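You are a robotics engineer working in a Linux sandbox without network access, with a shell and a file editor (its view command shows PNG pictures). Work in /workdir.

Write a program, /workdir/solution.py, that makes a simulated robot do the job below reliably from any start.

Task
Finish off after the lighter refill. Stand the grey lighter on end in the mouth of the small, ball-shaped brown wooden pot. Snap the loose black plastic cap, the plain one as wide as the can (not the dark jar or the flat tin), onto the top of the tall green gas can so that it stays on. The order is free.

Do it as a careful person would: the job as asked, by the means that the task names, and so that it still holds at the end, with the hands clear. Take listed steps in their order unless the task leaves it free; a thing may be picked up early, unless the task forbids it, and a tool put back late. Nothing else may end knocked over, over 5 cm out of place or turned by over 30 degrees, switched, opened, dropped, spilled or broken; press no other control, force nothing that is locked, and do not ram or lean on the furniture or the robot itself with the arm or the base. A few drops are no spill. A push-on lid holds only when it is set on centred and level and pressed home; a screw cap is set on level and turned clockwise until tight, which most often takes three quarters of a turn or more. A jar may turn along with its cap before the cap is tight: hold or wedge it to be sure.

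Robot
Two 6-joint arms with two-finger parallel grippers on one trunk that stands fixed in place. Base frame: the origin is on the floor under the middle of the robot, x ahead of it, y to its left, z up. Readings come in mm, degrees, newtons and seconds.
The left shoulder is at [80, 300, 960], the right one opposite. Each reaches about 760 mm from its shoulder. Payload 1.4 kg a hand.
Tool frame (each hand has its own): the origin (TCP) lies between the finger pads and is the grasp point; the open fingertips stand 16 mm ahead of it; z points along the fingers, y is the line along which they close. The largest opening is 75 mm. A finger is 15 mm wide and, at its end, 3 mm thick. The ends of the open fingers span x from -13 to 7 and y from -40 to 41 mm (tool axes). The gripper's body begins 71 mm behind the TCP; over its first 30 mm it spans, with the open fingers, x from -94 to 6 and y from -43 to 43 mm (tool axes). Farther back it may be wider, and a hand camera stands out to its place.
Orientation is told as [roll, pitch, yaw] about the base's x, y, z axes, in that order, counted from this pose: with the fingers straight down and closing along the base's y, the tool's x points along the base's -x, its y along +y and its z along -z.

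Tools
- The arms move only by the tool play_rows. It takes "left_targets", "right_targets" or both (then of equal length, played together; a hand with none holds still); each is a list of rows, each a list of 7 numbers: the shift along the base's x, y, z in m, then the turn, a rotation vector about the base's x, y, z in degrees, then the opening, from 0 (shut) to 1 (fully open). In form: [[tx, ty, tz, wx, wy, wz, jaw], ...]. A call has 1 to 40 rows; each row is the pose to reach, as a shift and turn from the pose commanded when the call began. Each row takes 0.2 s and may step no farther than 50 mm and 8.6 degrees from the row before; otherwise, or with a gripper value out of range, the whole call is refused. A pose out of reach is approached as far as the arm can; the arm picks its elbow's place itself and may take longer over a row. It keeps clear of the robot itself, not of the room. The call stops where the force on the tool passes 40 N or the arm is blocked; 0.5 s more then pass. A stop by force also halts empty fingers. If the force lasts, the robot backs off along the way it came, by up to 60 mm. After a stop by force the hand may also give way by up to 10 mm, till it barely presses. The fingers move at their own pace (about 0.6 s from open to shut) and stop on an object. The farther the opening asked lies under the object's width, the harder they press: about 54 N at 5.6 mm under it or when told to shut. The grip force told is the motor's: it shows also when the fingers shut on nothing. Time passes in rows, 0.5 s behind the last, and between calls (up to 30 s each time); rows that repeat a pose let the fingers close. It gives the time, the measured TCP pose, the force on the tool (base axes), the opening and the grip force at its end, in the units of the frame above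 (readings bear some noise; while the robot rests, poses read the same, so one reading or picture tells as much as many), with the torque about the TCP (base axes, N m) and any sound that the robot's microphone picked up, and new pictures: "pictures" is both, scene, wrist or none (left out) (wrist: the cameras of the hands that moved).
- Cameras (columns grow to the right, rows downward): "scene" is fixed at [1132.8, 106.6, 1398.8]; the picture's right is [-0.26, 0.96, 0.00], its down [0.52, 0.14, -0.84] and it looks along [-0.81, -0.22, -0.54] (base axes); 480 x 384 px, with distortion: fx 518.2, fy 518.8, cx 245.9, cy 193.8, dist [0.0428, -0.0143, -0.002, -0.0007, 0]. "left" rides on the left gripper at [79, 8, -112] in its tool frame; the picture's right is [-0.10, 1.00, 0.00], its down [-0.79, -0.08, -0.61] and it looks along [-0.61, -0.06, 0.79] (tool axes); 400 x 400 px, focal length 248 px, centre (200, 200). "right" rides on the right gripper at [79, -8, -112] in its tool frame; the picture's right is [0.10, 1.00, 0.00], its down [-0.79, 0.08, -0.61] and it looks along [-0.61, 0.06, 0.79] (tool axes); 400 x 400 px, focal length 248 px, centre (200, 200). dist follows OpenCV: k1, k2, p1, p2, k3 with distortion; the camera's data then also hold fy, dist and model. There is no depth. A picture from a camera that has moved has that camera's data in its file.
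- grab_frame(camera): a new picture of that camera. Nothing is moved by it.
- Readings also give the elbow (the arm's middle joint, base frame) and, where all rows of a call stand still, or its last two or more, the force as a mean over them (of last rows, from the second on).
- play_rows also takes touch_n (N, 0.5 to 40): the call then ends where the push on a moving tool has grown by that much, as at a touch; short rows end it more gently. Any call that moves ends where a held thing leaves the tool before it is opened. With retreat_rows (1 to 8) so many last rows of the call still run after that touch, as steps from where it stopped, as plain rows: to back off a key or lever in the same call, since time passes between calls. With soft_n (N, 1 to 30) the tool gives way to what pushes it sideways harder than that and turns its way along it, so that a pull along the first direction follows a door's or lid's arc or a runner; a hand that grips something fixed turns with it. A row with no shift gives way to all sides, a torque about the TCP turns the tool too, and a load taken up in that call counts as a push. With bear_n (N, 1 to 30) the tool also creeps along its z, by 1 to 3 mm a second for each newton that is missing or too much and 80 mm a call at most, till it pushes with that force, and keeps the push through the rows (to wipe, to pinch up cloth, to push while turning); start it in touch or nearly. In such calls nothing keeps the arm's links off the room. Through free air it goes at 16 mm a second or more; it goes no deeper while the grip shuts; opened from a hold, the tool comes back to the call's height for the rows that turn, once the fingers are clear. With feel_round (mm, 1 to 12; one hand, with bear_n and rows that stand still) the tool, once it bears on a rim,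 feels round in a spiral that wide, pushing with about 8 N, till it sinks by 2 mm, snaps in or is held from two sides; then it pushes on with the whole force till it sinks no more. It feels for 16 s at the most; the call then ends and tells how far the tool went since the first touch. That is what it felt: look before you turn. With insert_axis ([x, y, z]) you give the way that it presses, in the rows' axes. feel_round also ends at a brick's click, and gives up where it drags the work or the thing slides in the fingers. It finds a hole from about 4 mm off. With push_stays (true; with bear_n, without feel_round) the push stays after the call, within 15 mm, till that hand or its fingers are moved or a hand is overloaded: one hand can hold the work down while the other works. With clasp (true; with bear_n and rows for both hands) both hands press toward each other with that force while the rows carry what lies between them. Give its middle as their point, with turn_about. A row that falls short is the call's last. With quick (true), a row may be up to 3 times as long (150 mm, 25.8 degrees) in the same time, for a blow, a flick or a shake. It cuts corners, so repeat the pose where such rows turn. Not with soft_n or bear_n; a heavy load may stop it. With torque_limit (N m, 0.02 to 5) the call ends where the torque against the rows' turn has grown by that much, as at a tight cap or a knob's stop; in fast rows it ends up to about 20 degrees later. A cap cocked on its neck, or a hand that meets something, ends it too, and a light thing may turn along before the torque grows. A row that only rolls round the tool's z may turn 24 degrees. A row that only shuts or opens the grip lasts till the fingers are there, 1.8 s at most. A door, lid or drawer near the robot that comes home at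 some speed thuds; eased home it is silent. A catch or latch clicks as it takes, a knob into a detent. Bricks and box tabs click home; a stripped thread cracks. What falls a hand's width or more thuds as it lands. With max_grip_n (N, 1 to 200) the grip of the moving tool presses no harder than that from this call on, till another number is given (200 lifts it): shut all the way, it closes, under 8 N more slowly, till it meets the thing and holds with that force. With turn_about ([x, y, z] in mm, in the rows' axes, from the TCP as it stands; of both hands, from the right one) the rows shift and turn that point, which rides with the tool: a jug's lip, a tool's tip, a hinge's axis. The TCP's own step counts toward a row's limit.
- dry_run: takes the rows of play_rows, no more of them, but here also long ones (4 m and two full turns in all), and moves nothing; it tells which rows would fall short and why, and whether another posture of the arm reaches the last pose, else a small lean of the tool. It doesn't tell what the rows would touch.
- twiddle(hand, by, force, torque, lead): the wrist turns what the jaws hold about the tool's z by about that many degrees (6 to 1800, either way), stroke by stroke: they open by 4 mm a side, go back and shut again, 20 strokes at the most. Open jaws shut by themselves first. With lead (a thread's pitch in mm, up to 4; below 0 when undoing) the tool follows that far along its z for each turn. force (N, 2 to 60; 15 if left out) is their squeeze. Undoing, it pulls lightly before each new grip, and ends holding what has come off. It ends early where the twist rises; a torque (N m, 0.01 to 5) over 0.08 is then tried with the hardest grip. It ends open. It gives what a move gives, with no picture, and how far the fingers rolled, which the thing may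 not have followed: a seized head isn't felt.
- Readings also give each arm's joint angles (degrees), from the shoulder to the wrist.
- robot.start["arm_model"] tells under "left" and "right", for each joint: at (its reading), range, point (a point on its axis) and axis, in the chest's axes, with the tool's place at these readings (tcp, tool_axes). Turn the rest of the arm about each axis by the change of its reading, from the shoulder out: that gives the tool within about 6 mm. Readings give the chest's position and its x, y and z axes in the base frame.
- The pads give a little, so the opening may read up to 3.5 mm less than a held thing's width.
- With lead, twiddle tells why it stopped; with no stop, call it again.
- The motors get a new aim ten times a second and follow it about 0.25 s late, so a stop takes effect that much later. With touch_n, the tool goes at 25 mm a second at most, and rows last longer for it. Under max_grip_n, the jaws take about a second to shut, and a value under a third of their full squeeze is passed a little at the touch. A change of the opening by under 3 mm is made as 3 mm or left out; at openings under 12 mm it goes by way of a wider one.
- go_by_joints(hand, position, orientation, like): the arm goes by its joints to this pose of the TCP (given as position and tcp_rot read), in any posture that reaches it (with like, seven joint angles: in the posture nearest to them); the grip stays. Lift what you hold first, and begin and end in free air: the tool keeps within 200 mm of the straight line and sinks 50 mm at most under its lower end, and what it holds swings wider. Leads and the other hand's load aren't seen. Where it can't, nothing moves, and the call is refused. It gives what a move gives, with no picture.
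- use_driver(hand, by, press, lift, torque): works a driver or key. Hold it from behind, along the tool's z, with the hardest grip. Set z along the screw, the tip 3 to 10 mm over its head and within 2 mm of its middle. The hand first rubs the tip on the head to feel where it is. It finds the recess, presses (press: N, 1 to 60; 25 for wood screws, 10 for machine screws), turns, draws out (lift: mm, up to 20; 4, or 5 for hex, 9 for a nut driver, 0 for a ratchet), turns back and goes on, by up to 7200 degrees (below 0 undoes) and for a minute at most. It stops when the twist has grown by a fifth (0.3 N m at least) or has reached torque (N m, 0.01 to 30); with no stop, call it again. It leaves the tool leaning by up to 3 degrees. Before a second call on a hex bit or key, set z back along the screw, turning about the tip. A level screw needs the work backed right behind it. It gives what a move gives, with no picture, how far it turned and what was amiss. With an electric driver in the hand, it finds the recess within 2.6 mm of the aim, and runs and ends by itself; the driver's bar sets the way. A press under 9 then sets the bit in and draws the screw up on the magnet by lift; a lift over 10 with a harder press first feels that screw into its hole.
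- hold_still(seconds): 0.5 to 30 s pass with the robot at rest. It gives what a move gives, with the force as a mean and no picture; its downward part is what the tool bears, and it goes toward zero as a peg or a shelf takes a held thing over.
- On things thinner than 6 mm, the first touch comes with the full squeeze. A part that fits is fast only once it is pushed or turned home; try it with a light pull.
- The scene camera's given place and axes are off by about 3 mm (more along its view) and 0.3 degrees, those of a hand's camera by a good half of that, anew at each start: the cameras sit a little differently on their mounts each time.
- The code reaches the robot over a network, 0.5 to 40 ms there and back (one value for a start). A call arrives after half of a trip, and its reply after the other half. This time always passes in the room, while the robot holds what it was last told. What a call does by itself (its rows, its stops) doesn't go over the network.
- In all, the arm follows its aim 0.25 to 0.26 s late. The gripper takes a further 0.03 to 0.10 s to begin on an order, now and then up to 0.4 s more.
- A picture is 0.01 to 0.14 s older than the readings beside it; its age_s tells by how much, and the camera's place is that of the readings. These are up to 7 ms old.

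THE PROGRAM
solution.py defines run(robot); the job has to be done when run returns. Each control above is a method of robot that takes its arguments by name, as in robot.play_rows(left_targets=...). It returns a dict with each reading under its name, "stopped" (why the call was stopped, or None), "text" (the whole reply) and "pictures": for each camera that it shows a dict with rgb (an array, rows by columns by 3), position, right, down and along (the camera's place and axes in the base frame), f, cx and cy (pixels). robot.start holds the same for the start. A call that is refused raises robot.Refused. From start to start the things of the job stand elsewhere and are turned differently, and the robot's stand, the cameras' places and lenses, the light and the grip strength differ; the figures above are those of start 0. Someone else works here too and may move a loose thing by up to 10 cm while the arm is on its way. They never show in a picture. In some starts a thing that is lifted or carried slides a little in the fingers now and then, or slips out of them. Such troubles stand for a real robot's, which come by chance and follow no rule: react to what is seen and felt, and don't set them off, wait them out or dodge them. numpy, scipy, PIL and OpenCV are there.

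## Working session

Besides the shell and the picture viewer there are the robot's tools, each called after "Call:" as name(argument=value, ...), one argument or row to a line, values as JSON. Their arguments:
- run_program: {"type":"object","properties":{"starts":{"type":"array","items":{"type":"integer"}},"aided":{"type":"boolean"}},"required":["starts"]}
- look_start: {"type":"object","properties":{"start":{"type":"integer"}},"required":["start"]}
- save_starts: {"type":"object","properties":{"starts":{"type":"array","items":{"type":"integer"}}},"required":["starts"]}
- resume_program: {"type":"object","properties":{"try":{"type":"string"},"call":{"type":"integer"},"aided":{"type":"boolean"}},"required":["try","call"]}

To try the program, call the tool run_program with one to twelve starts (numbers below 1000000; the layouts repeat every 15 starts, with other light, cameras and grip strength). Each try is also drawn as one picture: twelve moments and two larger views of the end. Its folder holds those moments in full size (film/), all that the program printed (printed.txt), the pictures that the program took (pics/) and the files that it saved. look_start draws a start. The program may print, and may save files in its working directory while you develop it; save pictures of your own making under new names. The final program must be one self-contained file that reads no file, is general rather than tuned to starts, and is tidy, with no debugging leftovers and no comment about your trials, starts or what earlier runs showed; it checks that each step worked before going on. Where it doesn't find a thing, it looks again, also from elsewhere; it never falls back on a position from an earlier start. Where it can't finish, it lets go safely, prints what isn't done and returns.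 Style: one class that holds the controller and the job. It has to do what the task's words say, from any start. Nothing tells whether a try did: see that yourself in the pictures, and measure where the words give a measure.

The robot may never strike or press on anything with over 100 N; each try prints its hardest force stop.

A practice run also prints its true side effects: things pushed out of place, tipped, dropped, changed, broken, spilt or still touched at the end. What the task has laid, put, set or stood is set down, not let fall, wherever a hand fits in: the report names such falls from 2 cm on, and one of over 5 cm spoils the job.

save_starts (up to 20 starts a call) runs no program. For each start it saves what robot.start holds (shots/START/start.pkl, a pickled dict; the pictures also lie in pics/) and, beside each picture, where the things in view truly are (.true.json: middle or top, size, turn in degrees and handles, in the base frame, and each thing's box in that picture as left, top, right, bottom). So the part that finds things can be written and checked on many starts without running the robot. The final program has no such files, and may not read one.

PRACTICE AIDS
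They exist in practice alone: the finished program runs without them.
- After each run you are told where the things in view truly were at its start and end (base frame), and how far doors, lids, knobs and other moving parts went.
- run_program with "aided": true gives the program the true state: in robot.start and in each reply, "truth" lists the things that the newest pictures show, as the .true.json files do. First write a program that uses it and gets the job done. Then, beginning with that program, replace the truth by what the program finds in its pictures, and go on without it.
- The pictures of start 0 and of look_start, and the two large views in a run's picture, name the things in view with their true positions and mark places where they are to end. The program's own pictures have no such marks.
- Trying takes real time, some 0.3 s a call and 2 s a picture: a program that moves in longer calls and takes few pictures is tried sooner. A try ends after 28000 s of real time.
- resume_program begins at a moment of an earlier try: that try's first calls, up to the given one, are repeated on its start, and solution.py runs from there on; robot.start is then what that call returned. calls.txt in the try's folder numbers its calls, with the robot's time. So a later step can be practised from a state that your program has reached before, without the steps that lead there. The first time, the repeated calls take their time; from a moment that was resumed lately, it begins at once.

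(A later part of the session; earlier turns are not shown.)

Call:
run_program(
  starts=[654150,268846,778817,376953,834814,724985,989226,883387,776843,684699,968125,556796],
)

```text
start 654150: the program ran to its end; ended at 158 s after 110 calls; force stops 0; side effects: none; picture: runs/034_start654150/film.png
truly, at the start (base frame, mm): pocket lighter middle [528.0, 45.0, 768.0], turned -85.0 degrees; small wooden pot middle [569.0, -249.0, 784.0], turned 132.0 degrees; butane can middle [549.0, 113.0, 857.0], turned -75.0 degrees; square file middle [483.0, 267.0, 763.0], turned -65.0 degrees; mechanical pencil middle [549.0, 219.0, 764.0], turned -48.0 degrees; steel micro spatula middle [515.0, 155.0, 762.0], turned 6.0 degrees; stubby screwdriver middle [612.0, 221.0, 770.0], turned 14.0 degrees; ballpoint pen middle [616.0, 215.0, 765.0], turned -94.0 degrees; thick filling nozzle middle [500.0, 78.0, 767.0], turned 0.0 degrees; clipper lever middle [654.0, 291.0, 767.0], turned to -0.0 degrees (shut 0.0, open 360.0); nail clipper middle [655.0, 293.0, 765.0], turned -109.0 degrees; chewing gum pack middle [667.0, 234.0, 764.0], turned -39.0 degrees; splitter lead middle [630.0, 142.0, 764.0]; splitter socket middle [602.0, 97.0, 765.0], turned 82.0 degrees; splitter lead middle [638.0, 138.0, 764.0]; paper tissue strip middle [530.0, 26.0, 761.0], its own corners [[477.0, -143.0, 760.0], [573.0, -143.0, 760.0], [595.0, 195.0, 771.0], [491.0, 179.0, 763.0]], 100% lying open
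truly, at the end (base frame, mm): pocket lighter middle [571.0, -248.0, 804.0], turned -82.0 degrees; small wooden pot middle [569.0, -249.0, 784.0], turned 132.0 degrees; butane can middle [548.0, 113.0, 857.0], turned -85.0 degrees; spark wheel middle [571.0, -250.0, 843.0], turned to 0.0 degrees (shut 0.0, open 360.0); square file middle [483.0, 267.0, 763.0], turned -65.0 degrees; can cap middle [549.0, 114.0, 959.0], turned 4.0 degrees; mechanical pencil middle [549.0, 219.0, 764.0], turned -48.0 degrees; stubby screwdriver middle [612.0, 221.0, 770.0], turned 14.0 degrees; ballpoint pen middle [616.0, 215.0, 765.0], turned -94.0 degrees; paper tissue strip middle [525.0, 29.0, 763.0], its own corners [[466.0, -134.0, 760.0], [562.0, -136.0, 760.0], [607.0, 168.0, 770.0], [505.0, 182.0, 764.0]], 97% lying open; splitter socket middle [602.0, 97.0, 765.0], turned 82.0 degrees; splitter lead middle [630.0, 142.0, 764.0]; push pin middle [531.0, 11.0, 765.0], turned 73.0 degrees; clipper lever middle [654.0, 291.0, 767.0], turned to -0.0 degrees (shut 0.0, open 360.0); nail clipper middle [655.0, 293.0, 765.0], turned -109.0 degrees; splitter lead middle [638.0, 138.0, 764.0]
truly, parts that move: clipper lever turns from 0 (shut) to 360 (open) degrees: -0 at the start, -0 to -0 on the way, -0 at the end; gas lever slides from 0 (shut) to 3 (open) mm: -0 at the start, -0 to -0 on the way, -0 at the end; torch button slides from 0 (shut) to 2 (open) mm: -0 at the start, -0 to -0 on the way, -0 at the end; spark wheel turns from 0 (shut) to 360 (open) degrees: 0 at the start, 0 to 0 on the way, 0 at the end; valve stem slides from 0 (shut) to 2 (open) mm: -0 at the start, -0 to -0 on the way, -0 at the end
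Setback: the can is not where it was.
t 158.2 calls 110 pics 48 cpu 23

start 268846: the program ran to its end; ended at 299 s after 165 calls; force stops 0; side effects: none; picture: runs/034_start268846/film.png
truly, at the start (base frame, mm): pocket lighter middle [478.0, 45.0, 768.0], turned -85.0 degrees; small wooden pot middle [586.0, -285.0, 784.0], turned -130.0 degrees; butane can middle [499.0, 113.0, 857.0], turned -75.0 degrees; square file middle [433.0, 267.0, 763.0], turned -65.0 degrees; mechanical pencil middle [499.0, 219.0, 764.0], turned -48.0 degrees; steel micro spatula middle [465.0, 155.0, 762.0], turned 6.0 degrees; stubby screwdriver middle [562.0, 221.0, 770.0], turned 14.0 degrees; ballpoint pen middle [566.0, 215.0, 765.0], turned -94.0 degrees; clipper lever middle [604.0, 291.0, 767.0], turned to -0.0 degrees (shut 0.0, open 360.0); nail clipper middle [605.0, 293.0, 765.0], turned -109.0 degrees; brass spacer middle [618.0, 331.0, 764.0], turned 16.0 degrees; chewing gum pack middle [617.0, 234.0, 764.0], turned -39.0 degrees; thick filling nozzle middle [450.0, 78.0, 767.0], turned 0.0 degrees; splitter lead middle [580.0, 142.0, 764.0]; splitter lead middle [588.0, 138.0, 764.0]; smoked box lid middle [682.0, 311.0, 863.0], turned to -0.0 degrees (shut 0.0, open 110.0)
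truly, at the end (base frame, mm): pocket lighter middle [588.0, -286.0, 804.0], turned -87.0 degrees; small wooden pot middle [586.0, -285.0, 784.0], turned -130.0 degrees; butane can middle [498.0, 112.0, 857.0], turned -75.0 degrees; can cap middle [498.0, 112.0, 959.0], turned 10.0 degrees; square file middle [433.0, 267.0, 763.0], turned -65.0 degrees; mechanical pencil middle [499.0, 219.0, 764.0], turned -48.0 degrees; stubby screwdriver middle [562.0, 221.0, 770.0], turned 14.0 degrees; ballpoint pen middle [566.0, 215.0, 765.0], turned -94.0 degrees; clipper lever middle [604.0, 291.0, 767.0], turned to -0.0 degrees (shut 0.0, open 360.0); nail clipper middle [605.0, 293.0, 765.0], turned -109.0 degrees; splitter lead middle [580.0, 142.0, 764.0]; paper tissue strip middle [481.0, 28.0, 762.0], its own corners [[430.0, -140.0, 760.0], [525.0, -138.0, 760.0], [544.0, 192.0, 777.0], [441.0, 176.0, 772.0]], 100% lying open; splitter socket middle [552.0, 97.0, 765.0], turned 82.0 degrees; splitter lead middle [588.0, 138.0, 764.0]; chewing gum pack middle [617.0, 234.0, 764.0], turned -39.0 degrees; splitter socket middle [565.0, 95.0, 765.0], turned 88.0 degrees
truly, parts that move: clipper lever turns from 0 (shut) to 360 (open) degrees: -0 at the start, -0 to -0 on the way, -0 at the end; smoked box lid turns from 0 (shut) to 110 (open) degrees: -0 at the start, -0 to -0 on the way, -0 at the end; valve stem slides from 0 (shut) to 2 (open) mm: -0 at the start, -0 to -0 on the way, -0 at the end; gas lever slides from 0 (shut) to 3 (open) mm: -0 at the start, -0 to -0 on the way, -0 at the end; spark wheel turns from 0 (shut) to 360 (open) degrees: 0 at the start, 0 to 0 on the way, 0 at the end; torch button slides from 0 (shut) to 2 (open) mm: -0 at the start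, -0 to -0 on the way, -0 at the end
Setback: the lighter is not where it was.
Setback: the lighter is not to be seen.
Setback: the lighter is not where it was.
Setback: the lighter is not where it was.
Setback: the lighter is not to be seen.
t 299.1 calls 165 pics 71 cpu 77

start 778817: the program ran to its end; ended at 171 s after 109 calls; force stops 0; side effects: none; picture: runs/034_start778817/film.png
truly, at the start (base frame, mm): pocket lighter middle [478.0, -5.0, 768.0], turned -85.0 degrees; small wooden pot middle [581.0, -265.0, 784.0], turned 71.0 degrees; butane can middle [499.0, 63.0, 857.0], turned -75.0 degrees; square file middle [433.0, 217.0, 763.0], turned -65.0 degrees; mechanical pencil middle [499.0, 169.0, 764.0], turned -48.0 degrees; steel micro spatula middle [465.0, 105.0, 762.0], turned 6.0 degrees; push pin middle [488.0, -47.0, 765.0], turned 76.0 degrees; stubby screwdriver middle [562.0, 171.0, 770.0], turned 14.0 degrees; can cap middle [600.0, -100.0, 778.0], turned 0.0 degrees; ballpoint pen middle [566.0, 165.0, 765.0], turned -94.0 degrees; paper tissue strip middle [480.0, -24.0, 761.0], its own corners [[427.0, -193.0, 760.0], [523.0, -193.0, 760.0], [545.0, 145.0, 771.0], [441.0, 129.0, 763.0]], 100% lying open; clipper lever middle [604.0, 241.0, 767.0], turned to -0.0 degrees (shut 0.0, open 360.0); thick filling nozzle middle [450.0, 28.0, 767.0], turned 0.0 degrees; nail clipper middle [605.0, 243.0, 765.0], turned -109.0 degrees; brass spacer middle [618.0, 281.0, 764.0], turned 16.0 degrees; chewing gum pack middle [617.0, 184.0, 764.0], turned -39.0 degrees
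truly, at the end (base frame, mm): pocket lighter middle [580.0, -266.0, 804.0], turned -75.0 degrees; small wooden pot middle [581.0, -265.0, 784.0], turned 71.0 degrees; butane can middle [499.0, 63.0, 857.0], turned -75.0 degrees; square file middle [433.0, 217.0, 763.0], turned -65.0 degrees; can cap middle [499.0, 63.0, 959.0], turned -12.0 degrees; mechanical pencil middle [499.0, 169.0, 764.0], turned -48.0 degrees; stubby screwdriver middle [562.0, 171.0, 770.0], turned 14.0 degrees; ballpoint pen middle [566.0, 165.0, 765.0], turned -94.0 degrees; thick filling nozzle middle [450.0, 28.0, 767.0], turned 0.0 degrees; push pin middle [488.0, -46.0, 765.0], turned 76.0 degrees; clipper lever middle [604.0, 241.0, 767.0], turned to -0.0 degrees (shut 0.0, open 360.0); nail clipper middle [605.0, 243.0, 765.0], turned -109.0 degrees; paper tissue strip middle [480.0, -24.0, 761.0], its own corners [[427.0, -193.0, 760.0], [523.0, -193.0, 760.0], [545.0, 145.0, 771.0], [441.0, 129.0, 763.0]], 100% lying open; brass spacer middle [618.0, 281.0, 764.0], turned 16.0 degrees; chewing gum pack middle [617.0, 184.0, 764.0], turned -39.0 degrees; splitter lead middle [580.0, 92.0, 764.0]
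truly, parts that move: clipper lever turns from 0 (shut) to 360 (open) degrees: -0 at the start, -0 to -0 on the way, -0 at the end; torch button slides from 0 (shut) to 2 (open) mm: -0 at the start, -0 to -0 on the way, -0 at the end; valve stem slides from 0 (shut) to 2 (open) mm: -0 at the start, -0 to -0 on the way, -0 at the end; gas lever slides from 0 (shut) to 3 (open) mm: -0 at the start, -0 to -0 on the way, -0 at the end; spark wheel turns from 0 (shut) to 360 (open) degrees: 0 at the start, 0 to 0 on the way, 0 at the end
Setback: the way to the cap is blocked.
t 170.9 calls 109 pics 46 cpu 29

start 376953: the program ran to its end; ended at 184 s after 115 calls; force stops 0; side effects: none; picture: runs/034_start376953/film.png
truly, at the start (base frame, mm): pocket lighter middle [478.0, 45.0, 768.0], turned -85.0 degrees; small wooden pot middle [635.0, -175.0, 784.0], turned -178.0 degrees; butane can middle [499.0, 113.0, 857.0], turned -75.0 degrees; square file middle [433.0, 267.0, 763.0], turned -65.0 degrees; mechanical pencil middle [499.0, 219.0, 764.0], turned -48.0 degrees; steel micro spatula middle [465.0, 155.0, 762.0], turned 6.0 degrees; stubby screwdriver middle [562.0, 221.0, 770.0], turned 14.0 degrees; ballpoint pen middle [566.0, 215.0, 765.0], turned -94.0 degrees; clipper lever middle [604.0, 291.0, 767.0], turned to -0.0 degrees (shut 0.0, open 360.0); nail clipper middle [605.0, 293.0, 765.0], turned -109.0 degrees; brass spacer middle [618.0, 331.0, 764.0], turned 16.0 degrees; thick filling nozzle middle [450.0, 78.0, 767.0], turned 0.0 degrees; chewing gum pack middle [617.0, 234.0, 764.0], turned -39.0 degrees; splitter lead middle [580.0, 142.0, 764.0]; splitter lead middle [588.0, 138.0, 764.0]; splitter socket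 middle [552.0, 97.0, 765.0], turned 82.0 degrees
truly, at the end (base frame, mm): pocket lighter middle [637.0, -172.0, 804.0], turned -73.0 degrees; small wooden pot middle [635.0, -175.0, 784.0], turned -178.0 degrees; butane can middle [498.0, 116.0, 857.0], turned -91.0 degrees; can cap middle [500.0, 116.0, 959.0], turned -10.0 degrees; square file middle [433.0, 267.0, 763.0], turned -65.0 degrees; mechanical pencil middle [499.0, 219.0, 764.0], turned -48.0 degrees; steel micro spatula middle [465.0, 155.0, 762.0], turned 7.0 degrees; stubby screwdriver middle [562.0, 221.0, 770.0], turned 14.0 degrees; ballpoint pen middle [566.0, 215.0, 765.0], turned -94.0 degrees; paper tissue strip middle [465.0, 37.0, 765.0], its own corners [[383.0, -113.0, 755.0], [477.0, -130.0, 760.0], [567.0, 153.0, 778.0], [472.0, 192.0, 770.0]], 94% lying open; clipper lever middle [604.0, 291.0, 767.0], turned to -0.0 degrees (shut 0.0, open 360.0); nail clipper middle [605.0, 293.0, 765.0], turned -109.0 degrees; splitter lead middle [580.0, 142.0, 764.0]; spark wheel middle [637.0, -175.0, 843.0], turned to 0.0 degrees (shut 0.0, open 360.0); splitter socket middle [552.0, 97.0, 765.0], turned 82.0 degrees; push pin middle [468.0, 18.0, 765.0], turned -152.0 degrees
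truly, parts that move: clipper lever turns from 0 (shut) to 360 (open) degrees: -0 at the start, -0 to -0 on the way, -0 at the end; gas lever slides from 0 (shut) to 3 (open) mm: -0 at the start, -0 to -0 on the way, -0 at the end; torch button slides from 0 (shut) to 2 (open) mm: -0 at the start, -0 to -0 on the way, -0 at the end; spark wheel turns from 0 (shut) to 360 (open) degrees: 0 at the start, 0 to 0 on the way, 0 at the end; valve stem slides from 0 (shut) to 2 (open) mm: -0 at the start, -0 to -0 on the way, -0 at the end
Setback: the lighter is not where it was.
t 183.7 calls 115 pics 49 cpu 29

start 834814: the program ran to its end; ended at 161 s after 99 calls; force stops 0; side effects: none; picture: runs/034_start834814/film.png
truly, at the start (base frame, mm): pocket lighter middle [478.0, 45.0, 768.0], turned -85.0 degrees; small wooden pot middle [501.0, -195.0, 784.0], turned -97.0 degrees; butane can middle [499.0, 113.0, 857.0], turned -75.0 degrees; square file middle [433.0, 267.0, 763.0], turned -65.0 degrees; mechanical pencil middle [499.0, 219.0, 764.0], turned -48.0 degrees; steel micro spatula middle [465.0, 155.0, 762.0], turned 6.0 degrees; stubby screwdriver middle [562.0, 221.0, 770.0], turned 14.0 degrees; ballpoint pen middle [566.0, 215.0, 765.0], turned -94.0 degrees; clipper lever middle [604.0, 291.0, 767.0], turned to -0.0 degrees (shut 0.0, open 360.0); nail clipper middle [605.0, 293.0, 765.0], turned -109.0 degrees; brass spacer middle [618.0, 331.0, 764.0], turned 16.0 degrees; thick filling nozzle middle [450.0, 78.0, 767.0], turned 0.0 degrees; chewing gum pack middle [617.0, 234.0, 764.0], turned -39.0 degrees; splitter lead middle [580.0, 142.0, 764.0]; splitter socket middle [552.0, 97.0, 765.0], turned 82.0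 degrees; splitter plug middle [629.0, 174.0, 765.0], turned 34.0 degrees
truly, at the end (base frame, mm): pocket lighter middle [501.0, -194.0, 804.0], turned -72.0 degrees; small wooden pot middle [501.0, -195.0, 784.0], turned -97.0 degrees; butane can middle [499.0, 113.0, 857.0], turned -75.0 degrees; spark wheel middle [501.0, -196.0, 843.0], turned to 0.0 degrees (shut 0.0, open 360.0); can cap middle [499.0, 113.0, 959.0], turned 10.0 degrees; square file middle [433.0, 267.0, 763.0], turned -65.0 degrees; steel micro spatula middle [465.0, 155.0, 762.0], turned 6.0 degrees; mechanical pencil middle [499.0, 219.0, 764.0], turned -48.0 degrees; stubby screwdriver middle [562.0, 221.0, 770.0], turned 14.0 degrees; ballpoint pen middle [566.0, 215.0, 765.0], turned -94.0 degrees; clipper lever middle [604.0, 291.0, 767.0], turned to -0.0 degrees (shut 0.0, open 360.0); paper tissue strip middle [481.0, 28.0, 762.0], its own corners [[431.0, -140.0, 760.0], [527.0, -138.0, 760.0], [545.0, 195.0, 771.0], [441.0, 180.0, 763.0]], 100% lying open; splitter lead middle [580.0, 142.0, 764.0]; splitter socket middle [552.0, 97.0, 765.0], turned 82.0 degrees; nail clipper middle [605.0, 293.0, 765.0], turned -109.0 degrees; splitter lead middle [588.0, 138.0, 764.0]
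truly, parts that move: clipper lever turns from 0 (shut) to 360 (open) degrees: -0 at the start, -0 to -0 on the way, -0 at the end; valve stem slides from 0 (shut) to 2 (open) mm: -0 at the start, -0 to -0 on the way, -0 at the end; smoked box lid turns from 0 (shut) to 110 (open) degrees: -0 at the start, -0 to -0 on the way, -0 at the end; gas lever slides from 0 (shut) to 3 (open) mm: -0 at the start, -0 to -0 on the way, -0 at the end; spark wheel turns from 0 (shut) to 360 (open) degrees: 0 at the start, 0 to 0 on the way, 0 at the end; torch button slides from 0 (shut) to 2 (open) mm: -0 at the start, -0 to -0 on the way, -0 at the end
t 161.3 calls 99 pics 41 cpu 23

start 724985: the program ran to its end; ended at 153 s after 96 calls; force stops 0; side effects: none; picture: runs/034_start724985/film.png
truly, at the start (base frame, mm): pocket lighter middle [478.0, 45.0, 768.0], turned -85.0 degrees; small wooden pot middle [723.0, -156.0, 784.0], turned -59.0 degrees; butane can middle [499.0, 113.0, 857.0], turned -75.0 degrees; square file middle [433.0, 267.0, 763.0], turned -65.0 degrees; mechanical pencil middle [499.0, 219.0, 764.0], turned -48.0 degrees; steel micro spatula middle [465.0, 155.0, 762.0], turned 6.0 degrees; stubby screwdriver middle [562.0, 221.0, 770.0], turned 14.0 degrees; ballpoint pen middle [566.0, 215.0, 765.0], turned -94.0 degrees; clipper lever middle [604.0, 291.0, 767.0], turned to -0.0 degrees (shut 0.0, open 360.0); nail clipper middle [605.0, 293.0, 765.0], turned -109.0 degrees; brass spacer middle [618.0, 331.0, 764.0], turned 16.0 degrees; thick filling nozzle middle [450.0, 78.0, 767.0], turned 0.0 degrees; chewing gum pack middle [617.0, 234.0, 764.0], turned -39.0 degrees; splitter lead middle [580.0, 142.0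, 764.0]; splitter lead middle [588.0, 138.0, 764.0]; splitter socket middle [552.0, 97.0, 765.0], turned 82.0 degrees
truly, at the end (base frame, mm): pocket lighter middle [724.0, -154.0, 805.0], turned -75.0 degrees; small wooden pot middle [723.0, -156.0, 784.0], turned -59.0 degrees; butane can middle [499.0, 113.0, 857.0], turned -75.0 degrees; can cap middle [499.0, 113.0, 959.0], turned 10.0 degrees; square file middle [433.0, 267.0, 763.0], turned -65.0 degrees; mechanical pencil middle [499.0, 219.0, 764.0], turned -48.0 degrees; stubby screwdriver middle [562.0, 221.0, 770.0], turned 14.0 degrees; ballpoint pen middle [566.0, 215.0, 765.0], turned -94.0 degrees; clipper lever middle [604.0, 291.0, 767.0], turned to -0.0 degrees (shut 0.0, open 360.0); nail clipper middle [605.0, 293.0, 765.0], turned -109.0 degrees; splitter lead middle [580.0, 142.0, 764.0]; splitter socket middle [552.0, 97.0, 765.0], turned 82.0 degrees; paper tissue strip middle [480.0, 29.0, 762.0], its own corners [[429.0, -139.0, 760.0], [525.0, -137.0, 760.0], [545.0, 195.0, 771.0], [441.0, 179.0, 763.0]], 100% lying open; splitter lead middle [588.0, 138.0, 764.0]; chewing gum pack middle [617.0, 234.0, 764.0], turned -39.0 degrees; splitter socket middle [565.0, 95.0, 765.0], turned 88.0 degrees
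truly, parts that move: clipper lever turns from 0 (shut) to 360 (open) degrees: -0 at the start, -0 to -0 on the way, -0 at the end; gas lever slides from 0 (shut) to 3 (open) mm: -0 at the start, -0 to -0 on the way, -0 at the end; valve stem slides from 0 (shut) to 2 (open) mm: -0 at the start, -0 to -0 on the way, -0 at the end; torch button slides from 0 (shut) to 2 (open) mm: -0 at the start, -0 to -0 on the way, -0 at the end
t 152.6 calls 96 pics 41 cpu 22

start 989226: the program ran to its end; ended at 188 s after 115 calls; force stops 0; side effects: none; picture: runs/034_start989226/film.png
truly, at the start (base frame, mm): pocket lighter middle [478.0, 45.0, 768.0], turned -85.0 degrees; small wooden pot middle [681.0, -198.0, 784.0], turned 80.0 degrees; butane can middle [499.0, 113.0, 857.0], turned -75.0 degrees; square file middle [433.0, 267.0, 763.0], turned -65.0 degrees; mechanical pencil middle [499.0, 219.0, 764.0], turned -48.0 degrees; steel micro spatula middle [465.0, 155.0, 762.0], turned 6.0 degrees; stubby screwdriver middle [562.0, 221.0, 770.0], turned 14.0 degrees; ballpoint pen middle [566.0, 215.0, 765.0], turned -94.0 degrees; clipper lever middle [604.0, 291.0, 767.0], turned to -0.0 degrees (shut 0.0, open 360.0); nail clipper middle [605.0, 293.0, 765.0], turned -109.0 degrees; brass spacer middle [618.0, 331.0, 764.0], turned 16.0 degrees; thick filling nozzle middle [450.0, 78.0, 767.0], turned 0.0 degrees; chewing gum pack middle [617.0, 234.0, 764.0], turned -39.0 degrees; splitter lead middle [580.0, 142.0, 764.0]; splitter lead middle [588.0, 138.0, 764.0]; splitter socket middle [552.0, 97.0, 765.0], turned 82.0 degrees
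truly, at the end (base frame, mm): pocket lighter middle [682.0, -200.0, 804.0], turned -72.0 degrees; small wooden pot middle [681.0, -198.0, 784.0], turned 80.0 degrees; butane can middle [499.0, 113.0, 857.0], turned -75.0 degrees; can cap middle [499.0, 113.0, 959.0], turned 21.0 degrees; square file middle [433.0, 267.0, 763.0], turned -65.0 degrees; mechanical pencil middle [499.0, 219.0, 764.0], turned -48.0 degrees; stubby screwdriver middle [562.0, 221.0, 770.0], turned 14.0 degrees; ballpoint pen middle [566.0, 215.0, 765.0], turned -94.0 degrees; clipper lever middle [604.0, 291.0, 767.0], turned to -0.0 degrees (shut 0.0, open 360.0); splitter lead middle [580.0, 142.0, 764.0]; splitter socket middle [552.0, 97.0, 765.0], turned 82.0 degrees; nail clipper middle [605.0, 293.0, 765.0], turned -109.0 degrees; paper tissue strip middle [480.0, 26.0, 761.0], its own corners [[427.0, -143.0, 760.0], [523.0, -143.0, 760.0], [545.0, 195.0, 771.0], [441.0, 179.0, 763.0]], 100% lying open; splitter lead middle [588.0, 138.0, 764.0]; chewing gum pack middle [617.0, 234.0, 764.0], turned -39.0 degrees; splitter socket middle [565.0, 95.0, 765.0], turned 88.0 degrees
truly, parts that move: clipper lever turns from 0 (shut) to 360 (open) degrees: -0 at the start, -0 to -0 on the way, -0 at the end; gas lever slides from 0 (shut) to 3 (open) mm: -0 at the start, -0 to -0 on the way, -0 at the end; spark wheel turns from 0 (shut) to 360 (open) degrees: 0 at the start, 0 to 0 on the way, 0 at the end; valve stem slides from 0 (shut) to 2 (open) mm: -0 at the start, -0 to -0 on the way, -0 at the end; torch button slides from 0 (shut) to 2 (open) mm: -0 at the start, -0 to -0 on the way, -0 at the end
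Setback: the cap slipped out of the fingers.
Setback: the cap is not on the can.
t 188.3 calls 115 pics 48 cpu 26

start 883387: the program ran to its end; ended at 155 s after 95 calls; force stops 0; side effects: none; picture: runs/034_start883387/film.png
truly, at the start (base frame, mm): pocket lighter middle [478.0, 45.0, 768.0], turned -85.0 degrees; small wooden pot middle [647.0, -277.0, 784.0], turned -46.0 degrees; butane can middle [499.0, 113.0, 857.0], turned -75.0 degrees; square file middle [433.0, 267.0, 763.0], turned -65.0 degrees; mechanical pencil middle [499.0, 219.0, 764.0], turned -48.0 degrees; steel micro spatula middle [465.0, 155.0, 762.0], turned 6.0 degrees; stubby screwdriver middle [562.0, 221.0, 770.0], turned 14.0 degrees; ballpoint pen middle [566.0, 215.0, 765.0], turned -94.0 degrees; clipper lever middle [604.0, 291.0, 767.0], turned to -0.0 degrees (shut 0.0, open 360.0); nail clipper middle [605.0, 293.0, 765.0], turned -109.0 degrees; brass spacer middle [618.0, 331.0, 764.0], turned 16.0 degrees; thick filling nozzle middle [450.0, 78.0, 767.0], turned 0.0 degrees; chewing gum pack middle [617.0, 234.0, 764.0], turned -39.0 degrees; splitter lead middle [580.0, 142.0, 764.0]; splitter lead middle [588.0, 138.0, 764.0]; splitter socket middle [552.0, 97.0, 765.0], turned 82.0 degrees
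truly, at the end (base frame, mm): pocket lighter middle [649.0, -276.0, 804.0], turned -81.0 degrees; small wooden pot middle [647.0, -277.0, 784.0], turned -46.0 degrees; butane can middle [499.0, 113.0, 857.0], turned -75.0 degrees; can cap middle [499.0, 113.0, 959.0], turned 25.0 degrees; square file middle [433.0, 267.0, 763.0], turned -65.0 degrees; mechanical pencil middle [499.0, 219.0, 764.0], turned -48.0 degrees; stubby screwdriver middle [562.0, 221.0, 770.0], turned 14.0 degrees; ballpoint pen middle [566.0, 215.0, 765.0], turned -94.0 degrees; clipper lever middle [604.0, 291.0, 767.0], turned to -0.0 degrees (shut 0.0, open 360.0); spark wheel middle [649.0, -279.0, 843.0], turned to 0.0 degrees (shut 0.0, open 360.0); nail clipper middle [605.0, 293.0, 765.0], turned -109.0 degrees; splitter lead middle [580.0, 142.0, 764.0]; splitter socket middle [552.0, 97.0, 765.0], turned 82.0 degrees; paper tissue strip middle [482.0, 27.0, 762.0], its own corners [[433.0, -144.0, 760.0], [528.0, -140.0, 760.0], [545.0, 195.0, 771.0], [441.0, 179.0, 763.0]], 100% lying open; splitter lead middle [588.0, 138.0, 764.0]; chewing gum pack middle [617.0, 234.0, 764.0], turned -39.0 degrees
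truly, parts that move: clipper lever turns from 0 (shut) to 360 (open) degrees: -0 at the start, -0 to -0 on the way, -0 at the end; gas lever slides from 0 (shut) to 3 (open) mm: -0 at the start, -0 to -0 on the way, -0 at the end; spark wheel turns from 0 (shut) to 360 (open) degrees: 0 at the start, 0 to 0 on the way, 0 at the end; valve stem slides from 0 (shut) to 2 (open) mm: -0 at the start, -0 to -0 on the way, -0 at the end; torch button slides from 0 (shut) to 2 (open) mm: -0 at the start, -0 to -0 on the way, -0 at the end
t 155.1 calls 95 pics 40 cpu 22

start 776843: the program ran to its end; ended at 156 s after 99 calls; force stops 0; side effects: none; picture: runs/034_start776843/film.png
truly, at the start (base frame, mm): pocket lighter middle [478.0, 45.0, 768.0], turned -85.0 degrees; small wooden pot middle [653.0, -243.0, 784.0], turned -151.0 degrees; butane can middle [499.0, 113.0, 857.0], turned -75.0 degrees; square file middle [433.0, 267.0, 763.0], turned -65.0 degrees; mechanical pencil middle [499.0, 219.0, 764.0], turned -48.0 degrees; steel micro spatula middle [465.0, 155.0, 762.0], turned 6.0 degrees; stubby screwdriver middle [562.0, 221.0, 770.0], turned 14.0 degrees; ballpoint pen middle [566.0, 215.0, 765.0], turned -94.0 degrees; clipper lever middle [604.0, 291.0, 767.0], turned to -0.0 degrees (shut 0.0, open 360.0); nail clipper middle [605.0, 293.0, 765.0], turned -109.0 degrees; brass spacer middle [618.0, 331.0, 764.0], turned 16.0 degrees; thick filling nozzle middle [450.0, 78.0, 767.0], turned 0.0 degrees; chewing gum pack middle [617.0, 234.0, 764.0], turned -39.0 degrees; splitter lead middle [580.0, 142.0, 764.0]; splitter lead middle [588.0, 138.0, 764.0]; splitter socket middle [552.0, 97.0, 765.0], turned 82.0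 degrees
truly, at the end (base frame, mm): pocket lighter middle [651.0, -241.0, 804.0], turned -82.0 degrees; small wooden pot middle [653.0, -243.0, 784.0], turned -151.0 degrees; butane can middle [499.0, 113.0, 857.0], turned -75.0 degrees; can cap middle [499.0, 113.0, 959.0], turned 10.0 degrees; square file middle [433.0, 267.0, 763.0], turned -65.0 degrees; mechanical pencil middle [499.0, 219.0, 764.0], turned -48.0 degrees; stubby screwdriver middle [562.0, 221.0, 770.0], turned 14.0 degrees; ballpoint pen middle [566.0, 215.0, 765.0], turned -94.0 degrees; clipper lever middle [604.0, 291.0, 767.0], turned to -0.0 degrees (shut 0.0, open 360.0); paper tissue strip middle [482.0, 29.0, 762.0], its own corners [[435.0, -140.0, 760.0], [530.0, -135.0, 760.0], [545.0, 195.0, 771.0], [441.0, 179.0, 763.0]], 100% lying open; splitter lead middle [580.0, 142.0, 764.0]; splitter socket middle [552.0, 97.0, 765.0], turned 82.0 degrees; nail clipper middle [605.0, 293.0, 765.0], turned -109.0 degrees; splitter lead middle [588.0, 138.0, 764.0]; spark wheel middle [652.0, -243.0, 843.0], turned to 0.0 degrees (shut 0.0, open 360.0); chewing gum pack middle [617.0, 234.0, 764.0], turned -39.0 degrees
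truly, parts that move: clipper lever turns from 0 (shut) to 360 (open) degrees: -0 at the start, -0 to -0 on the way, -0 at the end; gas lever slides from 0 (shut) to 3 (open) mm: -0 at the start, -0 to 0.1 on the way, -0 at the end; spark wheel turns from 0 (shut) to 360 (open) degrees: 0 at the start, 0 to 0 on the way, 0 at the end; valve stem slides from 0 (shut) to 2 (open) mm: -0 at the start, -0 to -0 on the way, -0 at the end; torch button slides from 0 (shut) to 2 (open) mm: -0 at the start, -0 to -0 on the way, -0 at the end
t 156.0 calls 99 pics 42 cpu 23

start 684699: the program ran to its end; ended at 158 s after 100 calls; force stops 0; side effects: none; picture: runs/034_start684699/film.png
truly, at the start (base frame, mm): pocket lighter middle [478.0, 45.0, 768.0], turned -85.0 degrees; small wooden pot middle [572.0, -202.0, 784.0], turned -33.0 degrees; butane can middle [499.0, 113.0, 857.0], turned -75.0 degrees; square file middle [433.0, 267.0, 763.0], turned -65.0 degrees; mechanical pencil middle [499.0, 219.0, 764.0], turned -48.0 degrees; steel micro spatula middle [465.0, 155.0, 762.0], turned 6.0 degrees; stubby screwdriver middle [562.0, 221.0, 770.0], turned 14.0 degrees; ballpoint pen middle [566.0, 215.0, 765.0], turned -94.0 degrees; clipper lever middle [604.0, 291.0, 767.0], turned to -0.0 degrees (shut 0.0, open 360.0); nail clipper middle [605.0, 293.0, 765.0], turned -109.0 degrees; brass spacer middle [618.0, 331.0, 764.0], turned 16.0 degrees; thick filling nozzle middle [450.0, 78.0, 767.0], turned 0.0 degrees; chewing gum pack middle [617.0, 234.0, 764.0], turned -39.0 degrees; splitter lead middle [580.0, 142.0, 764.0]; splitter lead middle [588.0, 138.0, 764.0]; splitter socket middle [552.0, 97.0, 765.0], turned 82.0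 degrees
truly, at the end (base frame, mm): pocket lighter middle [571.0, -201.0, 804.0], turned -76.0 degrees; small wooden pot middle [572.0, -202.0, 784.0], turned -33.0 degrees; butane can middle [499.0, 114.0, 857.0], turned -74.0 degrees; can cap middle [499.0, 114.0, 959.0], turned 10.0 degrees; square file middle [433.0, 267.0, 763.0], turned -65.0 degrees; mechanical pencil middle [499.0, 219.0, 764.0], turned -48.0 degrees; spark wheel middle [572.0, -204.0, 843.0], turned to 0.0 degrees (shut 0.0, open 360.0); stubby screwdriver middle [562.0, 221.0, 770.0], turned 14.0 degrees; ballpoint pen middle [566.0, 215.0, 765.0], turned -94.0 degrees; clipper lever middle [604.0, 291.0, 767.0], turned to -0.0 degrees (shut 0.0, open 360.0); splitter lead middle [580.0, 142.0, 764.0]; nail clipper middle [605.0, 293.0, 765.0], turned -109.0 degrees; splitter socket middle [552.0, 97.0, 765.0], turned 82.0 degrees; paper tissue strip middle [483.0, 27.0, 762.0], its own corners [[435.0, -141.0, 760.0], [530.0, -138.0, 760.0], [544.0, 193.0, 770.0], [441.0, 173.0, 770.0]], 100% lying open; splitter lead middle [588.0, 138.0, 764.0]; chewing gum pack middle [617.0, 234.0, 764.0], turned -39.0 degrees
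truly, parts that move: clipper lever turns from 0 (shut) to 360 (open) degrees: -0 at the start, -0 to -0 on the way, -0 at the end; gas lever slides from 0 (shut) to 3 (open) mm: -0 at the start, -0 to -0 on the way, -0 at the end; torch button slides from 0 (shut) to 2 (open) mm: -0 at the start, -0 to -0 on the way, -0 at the end; spark wheel turns from 0 (shut) to 360 (open) degrees: 0 at the start, 0 to 0 on the way, 0 at the end; valve stem slides from 0 (shut) to 2 (open) mm: -0 at the start, -0 to -0 on the way, -0 at the end
t 158.0 calls 100 pics 43 cpu 24

start 968125: the program ran to its end; ended at 159 s after 100 calls; force stops 0; side effects: none; picture: runs/034_start968125/film.png
truly, at the start (base frame, mm): pocket lighter middle [478.0, 95.0, 768.0], turned -85.0 degrees; small wooden pot middle [570.0, -241.0, 784.0], turned -122.0 degrees; butane can middle [499.0, 163.0, 857.0], turned -75.0 degrees; square file middle [433.0, 317.0, 763.0], turned -65.0 degrees; mechanical pencil middle [499.0, 269.0, 764.0], turned -48.0 degrees; steel micro spatula middle [465.0, 205.0, 762.0], turned 6.0 degrees; stubby screwdriver middle [562.0, 271.0, 770.0], turned 14.0 degrees; ballpoint pen middle [566.0, 265.0, 765.0], turned -94.0 degrees; thick filling nozzle middle [450.0, 128.0, 767.0], turned 0.0 degrees; clipper lever middle [604.0, 341.0, 767.0], turned to -0.0 degrees (shut 0.0, open 360.0); nail clipper middle [605.0, 343.0, 765.0], turned -109.0 degrees; splitter lead middle [580.0, 192.0, 764.0]; splitter socket middle [552.0, 147.0, 765.0], turned 82.0 degrees; chewing gum pack middle [617.0, 284.0, 764.0], turned -39.0 degrees; splitter lead middle [588.0, 188.0, 764.0]; thin gold ring middle [583.0, 168.0, 762.0], turned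 19.0 degrees
truly, at the end (base frame, mm): pocket lighter middle [571.0, -241.0, 804.0], turned -77.0 degrees; small wooden pot middle [570.0, -241.0, 784.0], turned -122.0 degrees; butane can middle [505.0, 172.0, 857.0], turned -81.0 degrees; can cap middle [506.0, 173.0, 959.0], turned -1.0 degrees; square file middle [433.0, 317.0, 763.0], turned -65.0 degrees; mechanical pencil middle [499.0, 269.0, 764.0], turned -48.0 degrees; stubby screwdriver middle [562.0, 271.0, 770.0], turned 14.0 degrees; ballpoint pen middle [566.0, 265.0, 765.0], turned -94.0 degrees; paper tissue strip middle [483.0, 79.0, 763.0], its own corners [[441.0, -87.0, 760.0], [536.0, -76.0, 760.0], [554.0, 223.0, 767.0], [450.0, 227.0, 768.0]], 96% lying open; splitter socket middle [552.0, 147.0, 765.0], turned 82.0 degrees; push pin middle [487.0, 66.0, 765.0], turned 73.0 degrees; splitter lead middle [580.0, 192.0, 764.0]; splitter socket middle [565.0, 145.0, 765.0], turned 88.0 degrees; splitter lead middle [588.0, 188.0, 764.0]; thin gold ring middle [583.0, 168.0, 762.0], turned 19.0 degrees; clipper lever middle [604.0, 341.0, 767.0], turned to -0.0 degrees (shut 0.0, open 360.0)
truly, parts that move: clipper lever turns from 0 (shut) to 360 (open) degrees: -0 at the start, -0 to -0 on the way, -0 at the end; gas lever slides from 0 (shut) to 3 (open) mm: -0 at the start, -0 to -0 on the way, -0 at the end; spark wheel turns from 0 (shut) to 360 (open) degrees: 0 at the start, 0 to 0 on the way, 0 at the end; valve stem slides from 0 (shut) to 2 (open) mm: -0 at the start, -0 to -0 on the way, -0 at the end
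t 159.4 calls 100 pics 41 cpu 22

start 556796: the program ran to its end; ended at 155 s after 93 calls; force stops 0; side effects: none; picture: runs/034_start556796/film.png
truly, at the start (base frame, mm): pocket lighter middle [478.0, 45.0, 768.0], turned -85.0 degrees; small wooden pot middle [546.0, -257.0, 784.0], turned 24.0 degrees; butane can middle [499.0, 113.0, 857.0], turned -75.0 degrees; square file middle [433.0, 267.0, 763.0], turned -65.0 degrees; mechanical pencil middle [499.0, 219.0, 764.0], turned -48.0 degrees; steel micro spatula middle [465.0, 155.0, 762.0], turned 6.0 degrees; stubby screwdriver middle [562.0, 221.0, 770.0], turned 14.0 degrees; ballpoint pen middle [566.0, 215.0, 765.0], turned -94.0 degrees; clipper lever middle [604.0, 291.0, 767.0], turned to -0.0 degrees (shut 0.0, open 360.0); nail clipper middle [605.0, 293.0, 765.0], turned -109.0 degrees; brass spacer middle [618.0, 331.0, 764.0], turned 16.0 degrees; thick filling nozzle middle [450.0, 78.0, 767.0], turned 0.0 degrees; chewing gum pack middle [617.0, 234.0, 764.0], turned -39.0 degrees; splitter lead middle [580.0, 142.0, 764.0]; splitter lead middle [588.0, 138.0, 764.0]; splitter socket middle [552.0, 97.0, 765.0], turned 82.0 degrees
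truly, at the end (base frame, mm): pocket lighter middle [548.0, -258.0, 804.0], turned -79.0 degrees; small wooden pot middle [546.0, -257.0, 784.0], turned 24.0 degrees; butane can middle [499.0, 113.0, 857.0], turned -75.0 degrees; can cap middle [499.0, 113.0, 959.0], turned 15.0 degrees; square file middle [433.0, 267.0, 763.0], turned -65.0 degrees; spark wheel middle [548.0, -261.0, 843.0], turned to 0.0 degrees (shut 0.0, open 360.0); mechanical pencil middle [499.0, 219.0, 764.0], turned -48.0 degrees; stubby screwdriver middle [562.0, 221.0, 770.0], turned 14.0 degrees; ballpoint pen middle [566.0, 215.0, 765.0], turned -94.0 degrees; clipper lever middle [604.0, 291.0, 767.0], turned to -0.0 degrees (shut 0.0, open 360.0); nail clipper middle [605.0, 293.0, 765.0], turned -109.0 degrees; splitter lead middle [580.0, 142.0, 764.0]; splitter socket middle [552.0, 97.0, 765.0], turned 82.0 degrees; paper tissue strip middle [480.0, 26.0, 761.0], its own corners [[428.0, -143.0, 760.0], [523.0, -143.0, 760.0], [545.0, 195.0, 771.0], [441.0, 179.0, 763.0]], 100% lying open; splitter lead middle [588.0, 138.0, 764.0]; chewing gum pack middle [617.0, 234.0, 764.0], turned -39.0 degrees
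truly, parts that move: clipper lever turns from 0 (shut) to 360 (open) degrees: -0 at the start, -0 to -0 on the way, -0 at the end; gas lever slides from 0 (shut) to 3 (open) mm: -0 at the start, -0 to -0 on the way, -0 at the end; spark wheel turns from 0 (shut) to 360 (open) degrees: 0 at the start, 0 to 0 on the way, 0 at the end; valve stem slides from 0 (shut) to 2 (open) mm: -0 at the start, -0 to -0 on the way, -0 at the end; torch button slides from 0 (shut) to 2 (open) mm: -0 at the start, -0 to -0 on the way, -0 at the end
t 154.7 calls 93 pics 38 cpu 22
```

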